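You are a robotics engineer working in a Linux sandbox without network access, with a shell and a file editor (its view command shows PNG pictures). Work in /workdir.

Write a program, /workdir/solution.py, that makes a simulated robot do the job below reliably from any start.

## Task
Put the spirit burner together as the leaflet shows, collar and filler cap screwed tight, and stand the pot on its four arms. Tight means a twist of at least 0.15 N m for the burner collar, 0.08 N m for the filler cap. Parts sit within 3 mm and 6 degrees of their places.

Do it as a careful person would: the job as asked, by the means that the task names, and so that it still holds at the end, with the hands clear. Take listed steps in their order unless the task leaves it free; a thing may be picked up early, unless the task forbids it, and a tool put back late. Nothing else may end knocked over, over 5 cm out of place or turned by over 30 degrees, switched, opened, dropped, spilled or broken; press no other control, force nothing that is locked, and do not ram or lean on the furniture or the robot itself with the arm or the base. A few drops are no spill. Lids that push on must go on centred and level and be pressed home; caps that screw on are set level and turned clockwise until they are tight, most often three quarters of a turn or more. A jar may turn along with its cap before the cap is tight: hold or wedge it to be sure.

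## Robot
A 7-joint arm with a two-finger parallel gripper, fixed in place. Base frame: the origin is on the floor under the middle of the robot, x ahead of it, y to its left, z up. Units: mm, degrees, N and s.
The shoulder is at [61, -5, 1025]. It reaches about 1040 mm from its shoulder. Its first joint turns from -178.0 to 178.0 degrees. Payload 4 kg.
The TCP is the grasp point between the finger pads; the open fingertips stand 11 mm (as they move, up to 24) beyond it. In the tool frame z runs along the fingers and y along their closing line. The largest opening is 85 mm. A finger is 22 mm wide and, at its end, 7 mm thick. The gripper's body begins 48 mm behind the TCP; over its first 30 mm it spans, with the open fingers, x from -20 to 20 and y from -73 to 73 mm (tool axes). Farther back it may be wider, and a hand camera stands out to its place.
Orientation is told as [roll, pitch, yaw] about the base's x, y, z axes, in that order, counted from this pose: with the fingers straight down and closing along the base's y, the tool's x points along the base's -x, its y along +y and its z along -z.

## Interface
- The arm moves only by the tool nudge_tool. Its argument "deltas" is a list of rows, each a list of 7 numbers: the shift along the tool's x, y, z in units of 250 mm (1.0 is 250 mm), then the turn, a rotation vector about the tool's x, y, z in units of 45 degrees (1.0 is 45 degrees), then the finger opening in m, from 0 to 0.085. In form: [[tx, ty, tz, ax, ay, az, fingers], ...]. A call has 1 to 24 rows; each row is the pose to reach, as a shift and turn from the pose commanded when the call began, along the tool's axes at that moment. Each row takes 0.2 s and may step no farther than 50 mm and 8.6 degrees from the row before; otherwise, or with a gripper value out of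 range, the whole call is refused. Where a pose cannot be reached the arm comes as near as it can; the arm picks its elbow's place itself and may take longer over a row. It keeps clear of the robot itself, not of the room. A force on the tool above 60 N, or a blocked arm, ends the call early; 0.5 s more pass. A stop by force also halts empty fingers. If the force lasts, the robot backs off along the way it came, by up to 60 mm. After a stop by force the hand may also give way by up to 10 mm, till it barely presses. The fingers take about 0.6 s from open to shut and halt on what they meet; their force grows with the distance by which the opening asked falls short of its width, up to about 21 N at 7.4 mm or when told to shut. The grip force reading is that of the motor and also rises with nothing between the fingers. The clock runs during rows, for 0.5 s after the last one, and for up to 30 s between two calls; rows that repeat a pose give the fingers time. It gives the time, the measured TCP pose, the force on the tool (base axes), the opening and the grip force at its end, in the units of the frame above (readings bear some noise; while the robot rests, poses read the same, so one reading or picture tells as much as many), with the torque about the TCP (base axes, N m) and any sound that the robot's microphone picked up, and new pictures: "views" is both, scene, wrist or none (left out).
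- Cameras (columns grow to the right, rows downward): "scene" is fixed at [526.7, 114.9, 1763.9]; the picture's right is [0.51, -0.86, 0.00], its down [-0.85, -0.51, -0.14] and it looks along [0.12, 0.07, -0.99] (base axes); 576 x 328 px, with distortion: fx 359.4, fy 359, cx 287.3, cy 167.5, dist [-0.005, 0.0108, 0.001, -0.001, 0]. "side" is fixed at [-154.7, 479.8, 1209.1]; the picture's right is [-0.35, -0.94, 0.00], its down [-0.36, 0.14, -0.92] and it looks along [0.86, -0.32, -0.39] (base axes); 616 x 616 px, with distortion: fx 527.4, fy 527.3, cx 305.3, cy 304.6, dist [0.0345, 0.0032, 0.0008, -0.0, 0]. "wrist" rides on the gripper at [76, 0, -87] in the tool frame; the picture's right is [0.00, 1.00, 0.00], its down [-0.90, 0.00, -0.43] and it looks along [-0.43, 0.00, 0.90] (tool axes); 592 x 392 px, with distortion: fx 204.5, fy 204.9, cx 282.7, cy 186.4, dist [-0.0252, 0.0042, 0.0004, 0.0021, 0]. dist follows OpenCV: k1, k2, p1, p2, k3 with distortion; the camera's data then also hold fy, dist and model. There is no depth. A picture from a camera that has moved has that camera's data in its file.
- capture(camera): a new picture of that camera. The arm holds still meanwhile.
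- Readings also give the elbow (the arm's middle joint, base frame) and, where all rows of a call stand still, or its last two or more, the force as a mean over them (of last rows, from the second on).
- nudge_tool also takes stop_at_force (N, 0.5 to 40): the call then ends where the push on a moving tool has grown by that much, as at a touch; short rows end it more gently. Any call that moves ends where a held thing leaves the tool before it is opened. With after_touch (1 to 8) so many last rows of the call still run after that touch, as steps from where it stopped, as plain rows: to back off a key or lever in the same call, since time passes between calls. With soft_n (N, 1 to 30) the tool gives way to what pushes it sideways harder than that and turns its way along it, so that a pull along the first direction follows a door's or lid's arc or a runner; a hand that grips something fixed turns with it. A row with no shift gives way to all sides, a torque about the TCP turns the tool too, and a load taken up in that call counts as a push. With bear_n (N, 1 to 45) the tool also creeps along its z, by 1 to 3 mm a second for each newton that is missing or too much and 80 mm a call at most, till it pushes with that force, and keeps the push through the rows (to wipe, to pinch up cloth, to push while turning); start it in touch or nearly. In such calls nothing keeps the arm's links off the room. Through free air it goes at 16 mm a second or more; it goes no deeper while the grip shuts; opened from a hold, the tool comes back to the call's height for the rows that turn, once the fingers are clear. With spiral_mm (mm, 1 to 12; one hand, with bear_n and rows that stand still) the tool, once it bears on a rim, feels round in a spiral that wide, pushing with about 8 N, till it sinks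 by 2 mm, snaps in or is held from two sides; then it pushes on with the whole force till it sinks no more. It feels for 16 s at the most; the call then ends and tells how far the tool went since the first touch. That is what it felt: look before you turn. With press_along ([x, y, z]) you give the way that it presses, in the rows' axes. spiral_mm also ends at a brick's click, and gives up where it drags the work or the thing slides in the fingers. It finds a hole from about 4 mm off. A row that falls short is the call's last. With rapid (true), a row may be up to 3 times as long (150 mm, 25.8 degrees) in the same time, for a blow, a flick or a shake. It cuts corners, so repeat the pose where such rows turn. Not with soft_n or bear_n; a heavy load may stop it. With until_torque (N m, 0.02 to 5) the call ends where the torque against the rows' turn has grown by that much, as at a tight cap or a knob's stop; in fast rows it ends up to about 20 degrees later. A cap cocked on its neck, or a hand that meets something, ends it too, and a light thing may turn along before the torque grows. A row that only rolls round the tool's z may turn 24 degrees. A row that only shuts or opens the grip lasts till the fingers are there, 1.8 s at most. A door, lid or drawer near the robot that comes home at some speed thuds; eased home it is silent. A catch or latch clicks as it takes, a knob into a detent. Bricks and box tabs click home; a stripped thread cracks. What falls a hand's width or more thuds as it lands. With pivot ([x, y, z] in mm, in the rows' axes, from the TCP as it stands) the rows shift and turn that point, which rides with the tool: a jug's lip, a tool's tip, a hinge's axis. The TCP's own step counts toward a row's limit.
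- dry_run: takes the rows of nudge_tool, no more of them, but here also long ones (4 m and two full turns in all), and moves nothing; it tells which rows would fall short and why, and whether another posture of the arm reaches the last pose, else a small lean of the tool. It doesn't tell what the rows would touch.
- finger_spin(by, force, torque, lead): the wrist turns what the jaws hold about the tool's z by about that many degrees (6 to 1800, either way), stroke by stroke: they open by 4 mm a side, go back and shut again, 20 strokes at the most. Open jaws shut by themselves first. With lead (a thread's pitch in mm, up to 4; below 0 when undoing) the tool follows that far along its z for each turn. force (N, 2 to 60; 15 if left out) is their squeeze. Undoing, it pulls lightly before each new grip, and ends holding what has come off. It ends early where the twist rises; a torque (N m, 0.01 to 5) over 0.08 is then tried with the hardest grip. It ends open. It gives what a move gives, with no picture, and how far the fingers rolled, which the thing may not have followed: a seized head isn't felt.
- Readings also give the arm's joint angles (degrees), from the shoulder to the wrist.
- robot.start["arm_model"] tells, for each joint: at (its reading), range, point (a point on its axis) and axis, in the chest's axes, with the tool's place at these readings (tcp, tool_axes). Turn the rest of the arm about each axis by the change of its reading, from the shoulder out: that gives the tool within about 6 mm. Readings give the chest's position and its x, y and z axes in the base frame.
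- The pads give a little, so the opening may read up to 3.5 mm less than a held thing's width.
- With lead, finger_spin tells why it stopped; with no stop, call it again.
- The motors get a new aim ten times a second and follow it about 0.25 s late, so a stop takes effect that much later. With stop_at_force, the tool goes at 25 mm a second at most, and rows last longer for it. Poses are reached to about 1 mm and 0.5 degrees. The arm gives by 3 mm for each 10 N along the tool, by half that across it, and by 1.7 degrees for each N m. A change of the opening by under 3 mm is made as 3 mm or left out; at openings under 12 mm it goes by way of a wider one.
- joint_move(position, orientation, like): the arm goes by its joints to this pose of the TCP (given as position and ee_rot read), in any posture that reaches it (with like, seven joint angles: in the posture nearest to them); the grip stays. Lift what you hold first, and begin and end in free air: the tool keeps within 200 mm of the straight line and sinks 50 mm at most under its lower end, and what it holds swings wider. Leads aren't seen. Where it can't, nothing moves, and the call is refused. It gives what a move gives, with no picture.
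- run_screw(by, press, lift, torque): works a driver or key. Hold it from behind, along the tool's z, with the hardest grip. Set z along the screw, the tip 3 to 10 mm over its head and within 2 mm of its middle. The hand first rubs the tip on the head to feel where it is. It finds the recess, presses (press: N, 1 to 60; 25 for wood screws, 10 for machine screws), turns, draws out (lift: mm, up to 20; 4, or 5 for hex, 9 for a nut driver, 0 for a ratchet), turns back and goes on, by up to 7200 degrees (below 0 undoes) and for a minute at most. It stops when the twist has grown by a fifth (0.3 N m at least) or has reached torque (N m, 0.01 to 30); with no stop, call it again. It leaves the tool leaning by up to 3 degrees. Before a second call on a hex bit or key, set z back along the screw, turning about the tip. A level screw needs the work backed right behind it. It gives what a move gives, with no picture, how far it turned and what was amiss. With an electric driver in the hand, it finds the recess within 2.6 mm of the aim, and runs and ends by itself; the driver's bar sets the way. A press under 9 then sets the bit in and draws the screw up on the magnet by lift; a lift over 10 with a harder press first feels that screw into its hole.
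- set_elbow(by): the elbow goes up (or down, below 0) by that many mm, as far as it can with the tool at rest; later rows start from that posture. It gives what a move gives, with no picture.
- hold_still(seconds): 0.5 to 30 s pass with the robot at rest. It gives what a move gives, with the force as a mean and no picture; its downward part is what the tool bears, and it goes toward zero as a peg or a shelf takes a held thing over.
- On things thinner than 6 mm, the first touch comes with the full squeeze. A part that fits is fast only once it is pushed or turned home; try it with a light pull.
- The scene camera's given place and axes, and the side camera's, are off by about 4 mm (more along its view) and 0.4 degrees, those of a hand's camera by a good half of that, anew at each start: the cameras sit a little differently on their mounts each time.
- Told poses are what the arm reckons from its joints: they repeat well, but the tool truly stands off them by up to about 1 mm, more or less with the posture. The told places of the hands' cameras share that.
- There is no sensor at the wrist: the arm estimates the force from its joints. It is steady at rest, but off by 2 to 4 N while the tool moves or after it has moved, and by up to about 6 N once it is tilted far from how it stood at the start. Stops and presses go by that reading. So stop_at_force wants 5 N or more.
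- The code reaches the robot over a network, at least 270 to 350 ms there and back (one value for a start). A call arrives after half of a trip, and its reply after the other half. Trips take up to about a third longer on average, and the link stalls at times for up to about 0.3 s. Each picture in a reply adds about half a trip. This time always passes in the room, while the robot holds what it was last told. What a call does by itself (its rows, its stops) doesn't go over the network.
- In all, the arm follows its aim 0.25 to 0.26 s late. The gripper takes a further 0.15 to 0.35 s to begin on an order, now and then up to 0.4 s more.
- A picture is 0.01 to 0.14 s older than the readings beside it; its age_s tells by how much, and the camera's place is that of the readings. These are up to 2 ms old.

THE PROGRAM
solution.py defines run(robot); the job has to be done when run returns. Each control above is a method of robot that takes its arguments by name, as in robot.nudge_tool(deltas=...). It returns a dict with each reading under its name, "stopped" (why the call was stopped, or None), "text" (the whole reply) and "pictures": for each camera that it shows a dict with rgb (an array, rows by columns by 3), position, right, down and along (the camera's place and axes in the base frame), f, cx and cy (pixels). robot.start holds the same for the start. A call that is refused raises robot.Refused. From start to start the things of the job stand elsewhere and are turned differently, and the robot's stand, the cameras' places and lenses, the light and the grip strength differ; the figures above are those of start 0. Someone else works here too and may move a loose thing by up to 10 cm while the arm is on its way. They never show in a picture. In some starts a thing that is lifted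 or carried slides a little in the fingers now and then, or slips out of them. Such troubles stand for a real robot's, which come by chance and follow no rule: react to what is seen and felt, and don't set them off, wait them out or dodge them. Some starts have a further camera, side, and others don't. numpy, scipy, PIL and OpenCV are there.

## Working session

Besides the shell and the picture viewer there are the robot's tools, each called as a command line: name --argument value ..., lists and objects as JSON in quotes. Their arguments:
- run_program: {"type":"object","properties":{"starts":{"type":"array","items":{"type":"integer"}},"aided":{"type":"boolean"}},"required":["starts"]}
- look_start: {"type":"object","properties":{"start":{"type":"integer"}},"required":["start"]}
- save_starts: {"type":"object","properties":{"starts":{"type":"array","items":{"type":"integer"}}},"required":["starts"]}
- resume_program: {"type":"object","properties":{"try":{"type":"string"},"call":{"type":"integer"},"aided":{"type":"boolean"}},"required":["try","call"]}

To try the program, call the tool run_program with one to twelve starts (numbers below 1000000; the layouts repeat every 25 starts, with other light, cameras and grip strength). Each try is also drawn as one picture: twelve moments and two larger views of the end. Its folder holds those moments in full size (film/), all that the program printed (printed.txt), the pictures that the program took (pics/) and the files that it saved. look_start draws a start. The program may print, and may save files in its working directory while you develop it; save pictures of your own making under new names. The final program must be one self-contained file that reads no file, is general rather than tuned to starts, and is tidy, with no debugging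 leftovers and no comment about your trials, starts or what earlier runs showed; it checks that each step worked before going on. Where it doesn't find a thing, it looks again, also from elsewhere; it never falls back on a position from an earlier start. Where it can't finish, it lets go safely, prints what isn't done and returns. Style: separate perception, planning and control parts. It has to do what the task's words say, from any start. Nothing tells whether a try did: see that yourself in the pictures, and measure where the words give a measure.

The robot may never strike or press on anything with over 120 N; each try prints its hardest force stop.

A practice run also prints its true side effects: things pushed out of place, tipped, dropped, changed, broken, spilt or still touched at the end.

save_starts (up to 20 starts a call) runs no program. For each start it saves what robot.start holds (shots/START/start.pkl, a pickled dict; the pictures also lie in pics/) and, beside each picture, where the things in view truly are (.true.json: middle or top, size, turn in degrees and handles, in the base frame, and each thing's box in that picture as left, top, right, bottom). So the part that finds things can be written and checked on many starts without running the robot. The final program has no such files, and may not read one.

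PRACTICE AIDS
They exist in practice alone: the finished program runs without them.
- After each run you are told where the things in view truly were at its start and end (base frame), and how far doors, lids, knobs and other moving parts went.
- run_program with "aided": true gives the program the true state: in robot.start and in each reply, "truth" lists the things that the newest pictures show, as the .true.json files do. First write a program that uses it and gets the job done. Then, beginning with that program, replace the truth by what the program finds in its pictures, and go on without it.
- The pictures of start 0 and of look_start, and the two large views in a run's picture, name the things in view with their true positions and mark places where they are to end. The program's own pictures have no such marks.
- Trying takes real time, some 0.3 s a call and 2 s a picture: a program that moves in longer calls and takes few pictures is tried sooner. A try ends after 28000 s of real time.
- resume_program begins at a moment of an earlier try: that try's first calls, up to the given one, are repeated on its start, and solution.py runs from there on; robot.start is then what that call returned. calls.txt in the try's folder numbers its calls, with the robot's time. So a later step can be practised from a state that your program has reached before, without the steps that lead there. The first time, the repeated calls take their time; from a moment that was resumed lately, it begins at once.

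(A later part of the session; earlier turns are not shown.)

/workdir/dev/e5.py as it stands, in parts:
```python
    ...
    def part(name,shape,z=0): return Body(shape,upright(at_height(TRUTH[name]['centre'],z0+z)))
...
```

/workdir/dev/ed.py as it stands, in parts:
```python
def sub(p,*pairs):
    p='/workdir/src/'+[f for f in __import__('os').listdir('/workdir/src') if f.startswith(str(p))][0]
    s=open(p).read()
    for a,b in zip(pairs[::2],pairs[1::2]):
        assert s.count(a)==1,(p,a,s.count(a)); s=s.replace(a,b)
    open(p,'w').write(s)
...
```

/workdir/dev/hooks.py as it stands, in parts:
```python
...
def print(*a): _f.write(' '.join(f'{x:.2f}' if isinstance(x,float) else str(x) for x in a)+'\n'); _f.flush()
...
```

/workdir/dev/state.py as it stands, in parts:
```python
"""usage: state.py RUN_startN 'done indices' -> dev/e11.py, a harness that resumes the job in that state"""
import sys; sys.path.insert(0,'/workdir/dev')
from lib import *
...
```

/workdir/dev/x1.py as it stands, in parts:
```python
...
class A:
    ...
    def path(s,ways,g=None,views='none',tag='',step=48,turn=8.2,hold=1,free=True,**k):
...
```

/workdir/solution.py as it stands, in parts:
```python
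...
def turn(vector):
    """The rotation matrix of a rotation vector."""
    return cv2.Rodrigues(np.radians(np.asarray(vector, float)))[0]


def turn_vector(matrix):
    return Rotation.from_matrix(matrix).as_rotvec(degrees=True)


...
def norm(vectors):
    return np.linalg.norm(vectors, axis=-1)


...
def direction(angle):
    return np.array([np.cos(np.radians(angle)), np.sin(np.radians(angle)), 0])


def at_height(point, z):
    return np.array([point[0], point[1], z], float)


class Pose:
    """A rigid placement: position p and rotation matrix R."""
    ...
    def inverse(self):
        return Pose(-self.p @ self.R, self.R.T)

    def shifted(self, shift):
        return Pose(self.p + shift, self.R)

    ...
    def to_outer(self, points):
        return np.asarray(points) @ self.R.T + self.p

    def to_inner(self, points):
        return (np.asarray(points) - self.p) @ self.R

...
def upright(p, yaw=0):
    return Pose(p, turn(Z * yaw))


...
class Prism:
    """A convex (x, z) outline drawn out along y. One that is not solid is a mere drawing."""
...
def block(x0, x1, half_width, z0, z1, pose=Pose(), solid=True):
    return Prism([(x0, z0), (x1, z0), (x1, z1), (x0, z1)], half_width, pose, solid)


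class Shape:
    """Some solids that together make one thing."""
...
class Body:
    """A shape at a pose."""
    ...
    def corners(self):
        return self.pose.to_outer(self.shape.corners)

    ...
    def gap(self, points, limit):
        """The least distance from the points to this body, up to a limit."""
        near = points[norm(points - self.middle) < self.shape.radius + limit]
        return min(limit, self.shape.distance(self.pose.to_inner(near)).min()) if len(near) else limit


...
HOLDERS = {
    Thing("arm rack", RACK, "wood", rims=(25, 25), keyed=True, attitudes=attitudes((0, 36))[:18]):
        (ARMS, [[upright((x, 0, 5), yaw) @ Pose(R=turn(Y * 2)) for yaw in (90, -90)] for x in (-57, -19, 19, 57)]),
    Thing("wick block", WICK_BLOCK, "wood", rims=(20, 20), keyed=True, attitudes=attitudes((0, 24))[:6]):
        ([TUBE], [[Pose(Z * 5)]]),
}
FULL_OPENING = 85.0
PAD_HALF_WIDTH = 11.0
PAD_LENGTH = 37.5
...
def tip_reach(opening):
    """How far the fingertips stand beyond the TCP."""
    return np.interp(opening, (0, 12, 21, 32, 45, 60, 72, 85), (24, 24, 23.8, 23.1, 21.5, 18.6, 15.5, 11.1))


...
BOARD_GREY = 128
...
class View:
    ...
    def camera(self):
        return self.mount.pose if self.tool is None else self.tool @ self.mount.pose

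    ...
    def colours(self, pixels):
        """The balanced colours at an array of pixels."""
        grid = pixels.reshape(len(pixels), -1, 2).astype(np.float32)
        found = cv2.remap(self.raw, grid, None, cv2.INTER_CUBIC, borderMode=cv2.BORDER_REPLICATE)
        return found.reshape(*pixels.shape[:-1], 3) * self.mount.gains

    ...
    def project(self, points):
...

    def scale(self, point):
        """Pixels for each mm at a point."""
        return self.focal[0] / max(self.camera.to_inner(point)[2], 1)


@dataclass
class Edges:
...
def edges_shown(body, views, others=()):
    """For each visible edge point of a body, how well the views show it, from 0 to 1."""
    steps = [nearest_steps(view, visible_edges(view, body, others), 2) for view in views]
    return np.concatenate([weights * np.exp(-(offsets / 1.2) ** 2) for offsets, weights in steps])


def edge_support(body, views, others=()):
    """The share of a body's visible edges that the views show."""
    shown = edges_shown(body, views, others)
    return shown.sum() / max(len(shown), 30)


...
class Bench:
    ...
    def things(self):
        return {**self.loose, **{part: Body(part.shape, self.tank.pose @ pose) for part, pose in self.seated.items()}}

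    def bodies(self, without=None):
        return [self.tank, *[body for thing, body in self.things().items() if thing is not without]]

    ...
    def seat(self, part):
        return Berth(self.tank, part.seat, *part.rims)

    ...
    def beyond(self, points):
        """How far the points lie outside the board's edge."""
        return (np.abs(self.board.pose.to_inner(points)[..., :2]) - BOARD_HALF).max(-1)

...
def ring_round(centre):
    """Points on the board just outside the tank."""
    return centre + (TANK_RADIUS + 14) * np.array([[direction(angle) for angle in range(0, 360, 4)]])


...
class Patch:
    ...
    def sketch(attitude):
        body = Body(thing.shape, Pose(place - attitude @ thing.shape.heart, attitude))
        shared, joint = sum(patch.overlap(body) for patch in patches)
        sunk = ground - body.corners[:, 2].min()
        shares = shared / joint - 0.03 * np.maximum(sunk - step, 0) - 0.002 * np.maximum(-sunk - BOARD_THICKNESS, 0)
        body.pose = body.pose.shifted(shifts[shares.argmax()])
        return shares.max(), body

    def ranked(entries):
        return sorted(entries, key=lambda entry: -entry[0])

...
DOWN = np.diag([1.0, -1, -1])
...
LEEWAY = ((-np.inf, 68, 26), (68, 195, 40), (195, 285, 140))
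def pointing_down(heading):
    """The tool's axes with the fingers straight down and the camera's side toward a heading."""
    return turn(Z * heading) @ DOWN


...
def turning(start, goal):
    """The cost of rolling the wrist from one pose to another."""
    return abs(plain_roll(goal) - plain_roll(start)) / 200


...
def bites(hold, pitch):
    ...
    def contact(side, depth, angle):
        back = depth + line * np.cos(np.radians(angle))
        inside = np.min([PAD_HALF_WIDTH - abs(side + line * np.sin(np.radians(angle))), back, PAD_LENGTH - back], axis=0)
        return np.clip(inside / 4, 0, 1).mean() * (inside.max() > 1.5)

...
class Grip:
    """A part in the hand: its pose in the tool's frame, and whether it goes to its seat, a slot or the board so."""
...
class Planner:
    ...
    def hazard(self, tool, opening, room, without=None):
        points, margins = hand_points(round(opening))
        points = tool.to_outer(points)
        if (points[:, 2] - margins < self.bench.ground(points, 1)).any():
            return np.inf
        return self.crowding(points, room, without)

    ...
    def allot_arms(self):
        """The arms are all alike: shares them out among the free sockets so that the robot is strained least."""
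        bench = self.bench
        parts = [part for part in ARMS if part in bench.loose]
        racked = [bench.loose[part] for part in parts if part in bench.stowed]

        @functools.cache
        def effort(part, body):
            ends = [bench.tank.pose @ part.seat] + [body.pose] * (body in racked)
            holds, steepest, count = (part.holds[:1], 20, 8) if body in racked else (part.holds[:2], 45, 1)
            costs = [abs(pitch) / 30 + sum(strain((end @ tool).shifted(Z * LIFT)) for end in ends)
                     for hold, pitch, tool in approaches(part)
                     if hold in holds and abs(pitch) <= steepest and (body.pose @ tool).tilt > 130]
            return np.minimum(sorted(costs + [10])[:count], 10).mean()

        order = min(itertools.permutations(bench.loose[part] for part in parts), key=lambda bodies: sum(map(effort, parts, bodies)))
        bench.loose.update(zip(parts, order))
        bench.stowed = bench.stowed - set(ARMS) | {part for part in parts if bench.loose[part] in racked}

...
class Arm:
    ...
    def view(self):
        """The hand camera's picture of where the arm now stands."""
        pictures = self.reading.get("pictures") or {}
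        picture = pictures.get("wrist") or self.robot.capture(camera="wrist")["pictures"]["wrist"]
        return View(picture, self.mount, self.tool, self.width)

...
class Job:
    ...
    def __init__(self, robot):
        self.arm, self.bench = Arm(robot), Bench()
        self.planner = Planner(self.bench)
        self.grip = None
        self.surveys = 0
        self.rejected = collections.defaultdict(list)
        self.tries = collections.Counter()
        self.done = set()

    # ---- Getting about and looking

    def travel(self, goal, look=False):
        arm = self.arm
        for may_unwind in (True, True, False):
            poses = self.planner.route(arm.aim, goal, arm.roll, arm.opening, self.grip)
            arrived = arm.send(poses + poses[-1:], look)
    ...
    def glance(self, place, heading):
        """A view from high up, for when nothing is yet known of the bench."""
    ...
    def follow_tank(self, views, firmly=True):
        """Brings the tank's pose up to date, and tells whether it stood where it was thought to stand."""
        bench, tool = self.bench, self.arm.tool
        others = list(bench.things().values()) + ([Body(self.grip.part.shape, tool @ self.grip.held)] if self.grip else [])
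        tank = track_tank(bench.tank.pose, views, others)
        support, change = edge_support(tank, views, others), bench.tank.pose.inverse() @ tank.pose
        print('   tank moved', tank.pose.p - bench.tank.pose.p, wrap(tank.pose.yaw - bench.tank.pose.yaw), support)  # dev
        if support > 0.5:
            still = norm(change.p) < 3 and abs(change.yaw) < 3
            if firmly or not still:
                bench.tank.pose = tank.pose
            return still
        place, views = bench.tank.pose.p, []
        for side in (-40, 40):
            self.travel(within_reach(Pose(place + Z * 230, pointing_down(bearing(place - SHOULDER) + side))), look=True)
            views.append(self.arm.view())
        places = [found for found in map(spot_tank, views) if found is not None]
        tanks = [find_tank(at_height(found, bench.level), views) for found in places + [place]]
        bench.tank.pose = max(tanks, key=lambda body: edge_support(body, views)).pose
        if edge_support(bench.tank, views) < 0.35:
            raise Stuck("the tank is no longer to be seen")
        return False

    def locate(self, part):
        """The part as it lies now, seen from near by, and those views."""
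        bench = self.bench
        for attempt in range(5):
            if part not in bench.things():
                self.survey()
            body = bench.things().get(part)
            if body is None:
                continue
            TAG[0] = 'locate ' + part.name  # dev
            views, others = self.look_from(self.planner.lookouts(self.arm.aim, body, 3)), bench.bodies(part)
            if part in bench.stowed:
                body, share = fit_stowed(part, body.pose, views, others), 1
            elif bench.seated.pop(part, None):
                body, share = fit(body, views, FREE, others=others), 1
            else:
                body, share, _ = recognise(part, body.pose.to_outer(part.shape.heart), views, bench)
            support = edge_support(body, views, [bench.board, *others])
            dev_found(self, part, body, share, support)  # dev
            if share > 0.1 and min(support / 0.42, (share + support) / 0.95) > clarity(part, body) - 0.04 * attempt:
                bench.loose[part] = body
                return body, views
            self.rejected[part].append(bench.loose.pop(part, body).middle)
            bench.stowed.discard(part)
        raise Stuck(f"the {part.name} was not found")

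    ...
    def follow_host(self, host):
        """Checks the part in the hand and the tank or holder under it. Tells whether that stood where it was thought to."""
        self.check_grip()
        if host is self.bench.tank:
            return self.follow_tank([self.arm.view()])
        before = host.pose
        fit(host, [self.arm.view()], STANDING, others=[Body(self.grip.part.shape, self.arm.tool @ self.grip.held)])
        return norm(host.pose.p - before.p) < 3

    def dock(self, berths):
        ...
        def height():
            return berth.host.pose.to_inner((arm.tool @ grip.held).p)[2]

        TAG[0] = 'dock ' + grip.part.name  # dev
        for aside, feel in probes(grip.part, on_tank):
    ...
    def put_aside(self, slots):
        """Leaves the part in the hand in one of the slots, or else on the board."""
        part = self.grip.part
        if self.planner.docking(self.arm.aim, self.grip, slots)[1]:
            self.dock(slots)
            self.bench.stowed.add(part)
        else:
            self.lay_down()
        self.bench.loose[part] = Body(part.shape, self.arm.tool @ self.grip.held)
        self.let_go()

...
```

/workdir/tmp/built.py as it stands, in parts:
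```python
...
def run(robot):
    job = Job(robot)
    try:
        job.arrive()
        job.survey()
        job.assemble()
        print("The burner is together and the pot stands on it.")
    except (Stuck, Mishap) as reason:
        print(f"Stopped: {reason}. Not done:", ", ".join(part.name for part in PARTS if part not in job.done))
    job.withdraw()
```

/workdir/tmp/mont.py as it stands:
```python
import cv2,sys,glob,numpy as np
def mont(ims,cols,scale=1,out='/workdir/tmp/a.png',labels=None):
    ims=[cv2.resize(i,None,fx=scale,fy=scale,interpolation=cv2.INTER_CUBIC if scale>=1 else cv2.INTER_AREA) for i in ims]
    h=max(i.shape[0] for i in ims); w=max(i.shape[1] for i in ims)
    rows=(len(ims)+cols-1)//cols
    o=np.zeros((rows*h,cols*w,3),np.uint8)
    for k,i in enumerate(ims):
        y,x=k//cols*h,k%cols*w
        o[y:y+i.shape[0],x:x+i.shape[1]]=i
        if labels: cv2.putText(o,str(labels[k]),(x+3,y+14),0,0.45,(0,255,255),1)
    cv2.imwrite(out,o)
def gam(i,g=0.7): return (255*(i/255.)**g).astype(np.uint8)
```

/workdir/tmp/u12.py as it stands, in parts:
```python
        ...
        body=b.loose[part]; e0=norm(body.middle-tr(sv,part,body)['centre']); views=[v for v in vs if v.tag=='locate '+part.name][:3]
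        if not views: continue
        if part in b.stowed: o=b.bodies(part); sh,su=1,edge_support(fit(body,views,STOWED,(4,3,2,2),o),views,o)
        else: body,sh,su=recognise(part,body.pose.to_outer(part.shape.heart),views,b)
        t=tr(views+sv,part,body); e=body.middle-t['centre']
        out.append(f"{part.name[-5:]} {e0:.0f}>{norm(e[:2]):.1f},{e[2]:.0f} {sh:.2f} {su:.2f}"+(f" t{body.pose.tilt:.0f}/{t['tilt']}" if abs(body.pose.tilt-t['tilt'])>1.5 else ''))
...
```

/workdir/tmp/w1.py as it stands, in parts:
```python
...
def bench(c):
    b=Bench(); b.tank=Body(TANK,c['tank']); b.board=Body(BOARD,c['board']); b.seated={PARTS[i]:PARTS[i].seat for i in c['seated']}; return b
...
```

```bash
cd /workdir; cp -r src tmp/src_026; grep -n '.\{121,\}' src/*.py | grep -v '# dev$' | cut -c1-220; cat dev/ed.py; cat dev/lib.py | head -20
python3 - <<'E'
import ast,re,collections
src=''.join(l for f in sorted(__import__('glob').glob('src/*.py')) for l in open(f) if not l.rstrip().endswith('# dev'))
t=ast.parse(src)
names=collections.Counter(re.findall(r'[A-Za-z_]\w*',src))
defs=set()
for n in ast.walk(t):
    if isinstance(n,(ast.FunctionDef,ast.ClassDef)): defs.add(n.name)
    if isinstance(n,ast.Name) and isinstance(n.ctx,ast.Store): defs.add(n.id)
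    if isinstance(n,ast.Attribute) and isinstance(n.ctx,ast.Store): defs.add(n.attr)
    if isinstance(n,ast.alias): defs.add(n.name)
print('once:',[d for d in defs if names[d]<2])
for f in ast.walk(t):
    if isinstance(f,ast.FunctionDef):
        st={n.id for n in ast.walk(f) if isinstance(n,ast.Name) and isinstance(n.ctx,ast.Store)}|{a.arg for a in f.args.args}
        ld={n.id for n in ast.walk(f) if isinstance(n,ast.Name) and isinstance(n.ctx,ast.Load)}
        u=st-ld-{'_','self'}
        if u: print(f.name,u)
E
```

```text
src/2_catalogue.py:32:POT_ARM = Shape(block(-5.9, 5.9, 1.9, 0, 63.5), Prism([(-5.9, 63.5), (5.9, 63.5), (45.9, 68.7), (45.9, 75), (-5.9, 75)], 1.9))
src/2_catalogue.py:34:    Lathe([(0, 0), (29.5, 0), (31, 4), (24.7, 47.5), (26.3, 64), (27.8, 66), (25.5, 66.2), (23.7, 47.5), (29, 2), (0, 2)],
src/3_views.py:59:                outline = cv2.convexHull(self.project((body.pose @ solid.pose).to_outer(solid.corners)).astype(np.int32))
src/3_views.py:125:    return offsets[best[1]] + np.clip(fraction, -1, 1) / 4, (likelihood[best] > 0) * np.clip((here[best] - 4) / 16, 0, 1)
src/4_finding.py:41:        holders = [self.loose[holder] for holder, (parts, _) in HOLDERS.items() if part in parts and holder in self.loose]
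src/4_finding.py:121:    view.mount.gains = view.mount.gains * BOARD_GREY / np.median(view.colours(view.project(ring_round(place)))[0], axis=0)
src/4_finding.py:239:            found = [ranked([entry, *[sketch(turn(axis * angle) @ entry[1].pose.R) for axis in (X, Y, Z)]])[0] for entry in found]
src/4_finding.py:332:        if score > best and not any(other.gap(body.pose.to_outer([thing.shape.heart]), 0) < -2 for other in bench.bodies(thing)):
src/4_finding.py:394:    """A part as it is seen about its seat: the body, how far and how much turned it is from there, and how well it shows."""
src/4_finding.py:399:    return body, body.middle - seat.middle, norm(turn_vector(body.pose.R @ seat.pose.R.T)), edge_support(body, views, others)
src/5_planning.py:116:    tips = itertools.product((-PAD_HALF_WIDTH, PAD_HALF_WIDTH), (-opening / 2 - 4, opening / 2 + 4), [tip_reach(opening)])
src/5_planning.py:140:        inside = np.min([PAD_HALF_WIDTH - abs(side + line * np.sin(np.radians(angle))), back, PAD_LENGTH - back], axis=0)
src/5_planning.py:186:        return Pose(Z * (self.held.to_outer(self.part.shape.solids[0].corners)[:, 2].min() - tip_reach(self.width) - 22))
src/5_planning.py:205:    return Grip(part, Pose(Z * (hold.centre[2] + tip_reach(hold.width) - hold.depth), DOWN), hold.width, hold.width + 12, "seat")
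src/5_planning.py:217:        return sum(beyond[(heights > low) & (heights <= high)].max(initial=free) - free for low, high, free in LEEWAY) / 10
src/5_planning.py:326:        order = min(itertools.permutations(bench.loose[part] for part in parts), key=lambda bodies: sum(map(effort, parts, bodies)))
src/5_planning.py:357:            grip = Grip(part, Pose(place - axes @ hold.centre, axes), hold.width, min(hold.width + spare, FULL_OPENING), goal)
src/5_planning.py:359:            for opening, back in ((grip.width, 0), (grip.width + 6, 0), *[(grip.opening, back) for back in (0, 12, 30)]):
src/5_planning.py:366:            return max(self.hazard(tool.shifted(tool.axis * -back), grip.opening, 6, part) for back in (0, 15, 35)), grip
src/5_planning.py:378:        """The cost of the best of the berths for a gripped part, and that berth with the part turned the best way. For a
src/5_planning.py:413:                options.append((cost + (foot - lowest) / 5 + costs[index] + turning(start, tool), (tool, places[index])))
src/5_planning.py:423:                next_grip = upright(place + Z * 32 + direction(side) * 18, side) @ Pose(R=turn(Y * 47) @ pointing_down(180))
src/8_job.py:76:            views = [view] + [self.glance(place + Z * 200 + direction(outward + side) * 110, outward) for side in (90, -90)]
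src/8_job.py:98:        others = list(bench.things().values()) + ([Body(self.grip.part.shape, tool @ self.grip.held)] if self.grip else [])
src/8_job.py:218:        """Checks the part in the hand and the tank or holder under it. Tells whether that stood where it was thought to."""
src/8_job.py:235:            return berth.host.pose @ Pose(at_height(berth.seat.to_outer(aside), level), berth.seat.R) @ grip.held.inverse()
def sub(p,*pairs):
    p='/workdir/src/'+[f for f in __import__('os').listdir('/workdir/src') if f.startswith(str(p))][0]
    s=open(p).read()
    for a,b in zip(pairs[::2],pairs[1::2]):
        assert s.count(a)==1,(p,a,s.count(a)); s=s.replace(a,b)
    open(p,'w').write(s)
def span(p,a,b,new):
    p='/workdir/src/'+[f for f in __import__('os').listdir('/workdir/src') if f.startswith(str(p))][0]
    s=open(p).read(); i=s.index(a); j=s.index(b,i+1) if b else len(s); open(p,'w').write(s[:i]+new+s[j:])
import glob,pickle,sys,os,time
_src=''.join(l for f in sorted(glob.glob('/workdir/src/*.py')) for l in open(f) if not l.rstrip().endswith('# dev'))
open(f'/workdir/tmp/built{os.getpid()}.tmp','w').write(_src); os.replace(f'/workdir/tmp/built{os.getpid()}.tmp','/workdir/tmp/built.py')
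sys.path.insert(0,'/workdir/tmp')
from built import *
import built
from mont import mont,gam
np.set_printoptions(precision=2,suppress=True,linewidth=170)
R0=np.diag([-1.,1.,-1.])
def tool_of(r): return Pose(r['position'],Rotation.from_euler('xyz',r['ee_rot'],degrees=True).as_matrix()@R0)
def views_of(run,mount=None):
    mount=mount or Mount(); out=[]
    for tag,r in pickle.load(open(f'/workdir/runs/{run}/log.pkl','rb')):
        if 'wrist' in r['pictures']:
            v=View(r['pictures']['wrist'],mount,tool_of(r),r['gripper_width']); v.tag=tag; v.r=r; out.append(v)
    return out
def show(v,bodies,half=None,size=320,centre=None,others=(),g=0.75):
    c=bodies[0].middle if centre is None else centre
    half=half or bodies[0].shape.radius*1.5; uv=v.project(c); k=size/2/(half*v.scale(c))
    M=np.array([[k,0,size/2-k*uv[0]],[0,k,size/2-k*uv[1]]])
once: ['scale', 'run', 'numpy', '__matmul__']
edges {'eye'}
```

```bash
cd /workdir; cat > tmp/ed31.py <<'E'
import sys; sys.path.insert(0,'/workdir/dev')
from ed import *
sub(2,
'''POT_ARM = Shape(block(-5.9, 5.9, 1.9, 0, 63.5), Prism([(-5.9, 63.5), (5.9, 63.5), (45.9, 68.7), (45.9, 75), (-5.9, 75)], 1.9))''',
'''POT_ARM = Shape(block(-5.9, 5.9, 1.9, 0, 63.5),
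                Prism([(-5.9, 63.5), (5.9, 63.5), (45.9, 68.7), (45.9, 75), (-5.9, 75)], 1.9))''',
'''(23.7, 47.5), (29, 2), (0, 2)],
          smooth=(1, 3, 4, 7, 8)),''','''(23.7, 47.5), (29, 2),
           (0, 2)], smooth=(1, 3, 4, 7, 8)),''')
sub(3,
'''                outline = cv2.convexHull(self.project((body.pose @ solid.pose).to_outer(solid.corners)).astype(np.int32))
                cv2.fillConvexPoly(mask, outline, 0)''',
'''                corners = self.project((body.pose @ solid.pose).to_outer(solid.corners))
                cv2.fillConvexPoly(mask, cv2.convexHull(corners.astype(np.int32)), 0)''',
'''    return offsets[best[1]] + np.clip(fraction, -1, 1) / 4, (likelihood[best] > 0) * np.clip((here[best] - 4) / 16, 0, 1)''',
'''    clearness = (likelihood[best] > 0) * np.clip((here[best] - 4) / 16, 0, 1)
    return offsets[best[1]] + np.clip(fraction, -1, 1) / 4, clearness''',
'''

    def scale(self, point):
        """Pixels for each mm at a point."""
        return self.focal[0] / max(self.camera.to_inner(point)[2], 1)
''','\n',
'''    return np.concatenate([weights * np.exp(-(offsets / 1.2) ** 2) for offsets, weights in steps])''',
'''    return np.concatenate([[], *[weights * np.exp(-(offsets / 1.2) ** 2) for offsets, weights in steps]])''')
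sub(4,
'''        holders = [self.loose[holder] for holder, (parts, _) in HOLDERS.items() if part in parts and holder in self.loose]
        return holders[0] if holders and part in self.stowed else None''',
'''        for holder, (parts, _) in HOLDERS.items():
            if part in parts and part in self.stowed:
                return self.loose.get(holder)
        return None''',
'''    view.mount.gains = view.mount.gains * BOARD_GREY / np.median(view.colours(view.project(ring_round(place)))[0], axis=0)''',
'''    board = np.median(view.colours(view.project(ring_round(place)))[0], axis=0)
    view.mount.gains = view.mount.gains * BOARD_GREY / board''',
'''            found = [ranked([entry, *[sketch(turn(axis * angle) @ entry[1].pose.R) for axis in (X, Y, Z)]])[0] for entry in found]''',
'''            found = [ranked([entry, *[sketch(turn(axis * angle) @ entry[1].pose.R) for axis in (X, Y, Z)]])[0]
                     for entry in found]''',
'''        if score > best and not any(other.gap(body.pose.to_outer([thing.shape.heart]), 0) < -2 for other in bench.bodies(thing)):''',
'''        heart = body.pose.to_outer([thing.shape.heart])
        if score > best and not any(other.gap(heart, 0) < -2 for other in bench.bodies(thing)):''',
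'''    """A part as it is seen about its seat: the body, how far and how much turned it is from there, and how well it shows."""''',
'''    """A part as it is seen about its seat: the body, its shift and its turn from there, and how well it shows."""''',
'''    return body, body.middle - seat.middle, norm(turn_vector(body.pose.R @ seat.pose.R.T)), edge_support(body, views, others)''',
'''    angle = norm(turn_vector(body.pose.R @ seat.pose.R.T))
    return body, body.middle - seat.middle, angle, edge_support(body, views, others)''')
sub(5,
'''    tips = itertools.product((-PAD_HALF_WIDTH, PAD_HALF_WIDTH), (-opening / 2 - 4, opening / 2 + 4), [tip_reach(opening)])
    points[0] = np.vstack([points[0], list(tips)])
    return np.vstack(points), np.concatenate([np.full(len(p), margin) for p, margin in zip(points, margins)])''',
'''    tips = [(x * PAD_HALF_WIDTH, y * (opening / 2 + 4), tip_reach(opening)) for x in (-1, 1) for y in (-1, 1)]
    points[0] = np.vstack([points[0], tips])
    return np.vstack(points), np.concatenate([np.full(len(p), margin) for p, margin in zip(points, margins)])''',
'''        back = depth + line * np.cos(np.radians(angle))
        inside = np.min([PAD_HALF_WIDTH - abs(side + line * np.sin(np.radians(angle))), back, PAD_LENGTH - back], axis=0)''',
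'''        back, across = depth + line * np.cos(np.radians(angle)), side + line * np.sin(np.radians(angle))
        inside = np.min([PAD_HALF_WIDTH - abs(across), back, PAD_LENGTH - back], axis=0)''',
'''        return Pose(Z * (self.held.to_outer(self.part.shape.solids[0].corners)[:, 2].min() - tip_reach(self.width) - 22))''',
'''        innermost = self.held.to_outer(self.part.shape.solids[0].corners)[:, 2].min()
        return Pose(Z * (innermost - tip_reach(self.width) - 22))''',
'''    return Grip(part, Pose(Z * (hold.centre[2] + tip_reach(hold.width) - hold.depth), DOWN), hold.width, hold.width + 12, "seat")''',
'''    held = Pose(Z * (hold.centre[2] + tip_reach(hold.width) - hold.depth), DOWN)
    return Grip(part, held, hold.width, hold.width + 12, "seat")''',
'''        return sum(beyond[(heights > low) & (heights <= high)].max(initial=free) - free for low, high, free in LEEWAY) / 10''',
'''        return sum(beyond[(heights > low) & (heights <= high)].max(initial=free) - free
                   for low, high, free in LEEWAY) / 10''',
'''        order = min(itertools.permutations(bench.loose[part] for part in parts), key=lambda bodies: sum(map(effort, parts, bodies)))''',
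'''        orders = itertools.permutations(bench.loose[part] for part in parts)
        order = min(orders, key=lambda bodies: sum(map(effort, parts, bodies)))''',
'''            grip = Grip(part, Pose(place - axes @ hold.centre, axes), hold.width, min(hold.width + spare, FULL_OPENING), goal)
            tool = body.pose @ grip.held.inverse()
            for opening, back in ((grip.width, 0), (grip.width + 6, 0), *[(grip.opening, back) for back in (0, 12, 30)]):''',
'''            wide = min(hold.width + spare, FULL_OPENING)
            grip = Grip(part, Pose(place - axes @ hold.centre, axes), hold.width, wide, goal)
            tool = body.pose @ grip.held.inverse()
            for opening, back in ((grip.width, 0), (grip.width + 6, 0), (wide, 0), (wide, 12), (wide, 30)):''',
'''self.hazard(tool.shifted(tool.axis * -back), grip.opening, 6, part)''','''self.hazard(tool.shifted(tool.axis * -back), wide, 6, part)''',
'''        """The cost of the best of the berths for a gripped part, and that berth with the part turned the best way. For a
        part that screws on, that is where each stroke begins."""''',
'''        """The cost of the best of the berths for a gripped part, and that berth with the part turned the best way.
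        For a part that screws on, that is where each stroke begins."""''',
'''                options.append((cost + (foot - lowest) / 5 + costs[index] + turning(start, tool), (tool, places[index])))''',
'''                total = cost + (foot - lowest) / 5 + costs[index] + turning(start, tool)
                options.append((total, (tool, places[index])))''',
'''                next_grip = upright(place + Z * 32 + direction(side) * 18, side) @ Pose(R=turn(Y * 47) @ pointing_down(180))''',
'''                slanting = Pose(R=turn(Y * 47) @ pointing_down(180))
                next_grip = upright(place + Z * 32 + direction(side) * 18, side) @ slanting''')
sub(8,
'''            views = [view] + [self.glance(place + Z * 200 + direction(outward + side) * 110, outward) for side in (90, -90)]
''','''            views = [view]
            views += [self.glance(place + Z * 200 + direction(outward + side) * 110, outward) for side in (90, -90)]
''',
'''        bench, tool = self.bench, self.arm.tool
        others = list(bench.things().values()) + ([Body(self.grip.part.shape, tool @ self.grip.held)] if self.grip else [])
''','''        bench = self.bench
        others = [*bench.things().values(), *[self.load] * bool(self.grip)] if self.grip else [*bench.things().values()]
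''',
'''        """Checks the part in the hand and the tank or holder under it. Tells whether that stood where it was thought to."""''',
'''        """Checks the part in the hand and the tank or holder under it. Tells whether that has stood still."""''',
'''others=[Body(self.grip.part.shape, self.arm.tool @ self.grip.held)])''','''others=[self.load])''',
'''            return berth.host.pose @ Pose(at_height(berth.seat.to_outer(aside), level), berth.seat.R) @ grip.held.inverse()''',
'''            on_host = Pose(at_height(berth.seat.to_outer(aside), level), berth.seat.R)
            return berth.host.pose @ on_host @ grip.held.inverse()''',
'''            return berth.host.pose.to_inner((arm.tool @ grip.held).p)[2]

        TAG''','''            return berth.host.pose.to_inner(self.load.pose.p)[2]

        TAG''',
'''        self.bench.loose[part] = Body(part.shape, self.arm.tool @ self.grip.held)''','''        self.bench.loose[part] = self.load''',
'''        self.done = set()

''','''        self.done = set()

    @property
    def load(self):
        """The body of the part in the hand."""
        return Body(self.grip.part.shape, self.arm.tool @ self.grip.held)

''',
'''[*bench.things().values(), *[self.load] * bool(self.grip)] if self.grip else [*bench.things().values()]''',
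'''list(bench.things().values()) + ([self.load] if self.grip else [])''',
'''            if part in bench.stowed:
                body, share = fit_stowed''','''            if not views:
                share = 0
            elif part in bench.stowed:
                body, share = fit_stowed''')
E
python3 tmp/ed31.py; sed -i 's/v\.scale(c)/(v.focal[0]\/max(v.camera.to_inner(c)[2],1))/' dev/lib.py; grep -n 'scale' dev/lib.py
cat > dev/clean.sh <<'E'
#!/bin/bash
cd /workdir; python3 - <<'P'
import glob
parts=[''.join(l for l in open(f) if not l.rstrip().endswith('# dev')).strip('\n') for f in sorted(glob.glob('src/*.py'))]
open('solution.py','w').write('\n\n\n'.join(parts)+'\n')
P
python3 -m py_compile solution.py; grep -n 'TAG\|dev_\|# dev\|.\{121,\}' solution.py; wc solution.py
E
chmod +x dev/clean.sh; dev/clean.sh; grep -n 'print(' solution.py
```

```text
 2026 11666 95799 solution.py
1947:        print(f"{part.name}: it does not sit in its place")
2001:                print(f"{part.name}: {mishap}")
2023:        print("The burner is together and the pot stands on it.")
2025:        print(f"Stopped: {reason}. Not done:", ", ".join(part.name for part in PARTS if part not in job.done))
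```

```bash
cd /workdir; python3 - <<'E'
import sys; sys.path.insert(0,'/workdir/dev')
from ed import *
sub(8,'''    except (Stuck, Mishap) as reason:
        print(f"Stopped''','''    except Exception as reason:  # Whatever went wrong, the hand still has to let go and get clear.
        print(f"Stopped''')
E
dev/clean.sh; head -5 runs/026_start214/calls.txt | cut -c1-250; grep -i 'spin' runs/026_start214/calls.txt | sed -n '9,12p;20,24p' | cut -c1-300; grep 'twist' runs/026_start214/log.txt | cut -c1-420; ls runs/026_start214/pics | head -4;  ls runs/026_start214/pics | wc -l; python3 -c "
import time;t=time.time();import solution;print(time.time()-t)"
```

```text
 2026 11679 95861 solution.py
1 5.1 s nudge_tool
2 7.9 s nudge_tool
3 10.6 s nudge_tool
4 13.2 s nudge_tool
5 17.2 s nudge_tool
73 271.4 s finger_spin
75 283.0 s finger_spin
77 302.3 s finger_spin
160 558.1 s finger_spin
176 651.2 s finger_spin
178 662.9 s finger_spin
180 680.6 s finger_spin
  #77 302s finge 0 {'by': 100, 'lead': 1.5, 'torque': 0.24} [610.9, 343.8, 804.0] [0.1, -0.2, 138.4] F [0.13, 1.04, -1.96] [-0.25, -0.11, -0.01] w 48.10 0.20 [36, 59, 11, 55, -11, 67, -68] STOP the twist at the wrist rose to the torque asked for  fingers rolled: 67.0 strokes: 3 stopped: the twist at the wrist rose to the torque asked for
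  #180 681s finge 0 {'by': 100, 'lead': 1.5, 'torque': 0.14} [581.2, 312.4, 801.2] [0.1, -0.2, -164.0] F [0.09, 0.97, -1.57] [-0.21, -0.2, -0.02] w 31.50 0.10 [31, 54, 0, 67, 0, 59, -15] STOP the twist at the wrist rose to the torque asked for  fingers rolled: 67.0 strokes: 3 stopped: the twist at the wrist rose to the torque asked for
000_scene.json
000_scene.png
000_side.json
000_side.png
310
0.4156177043914795
```

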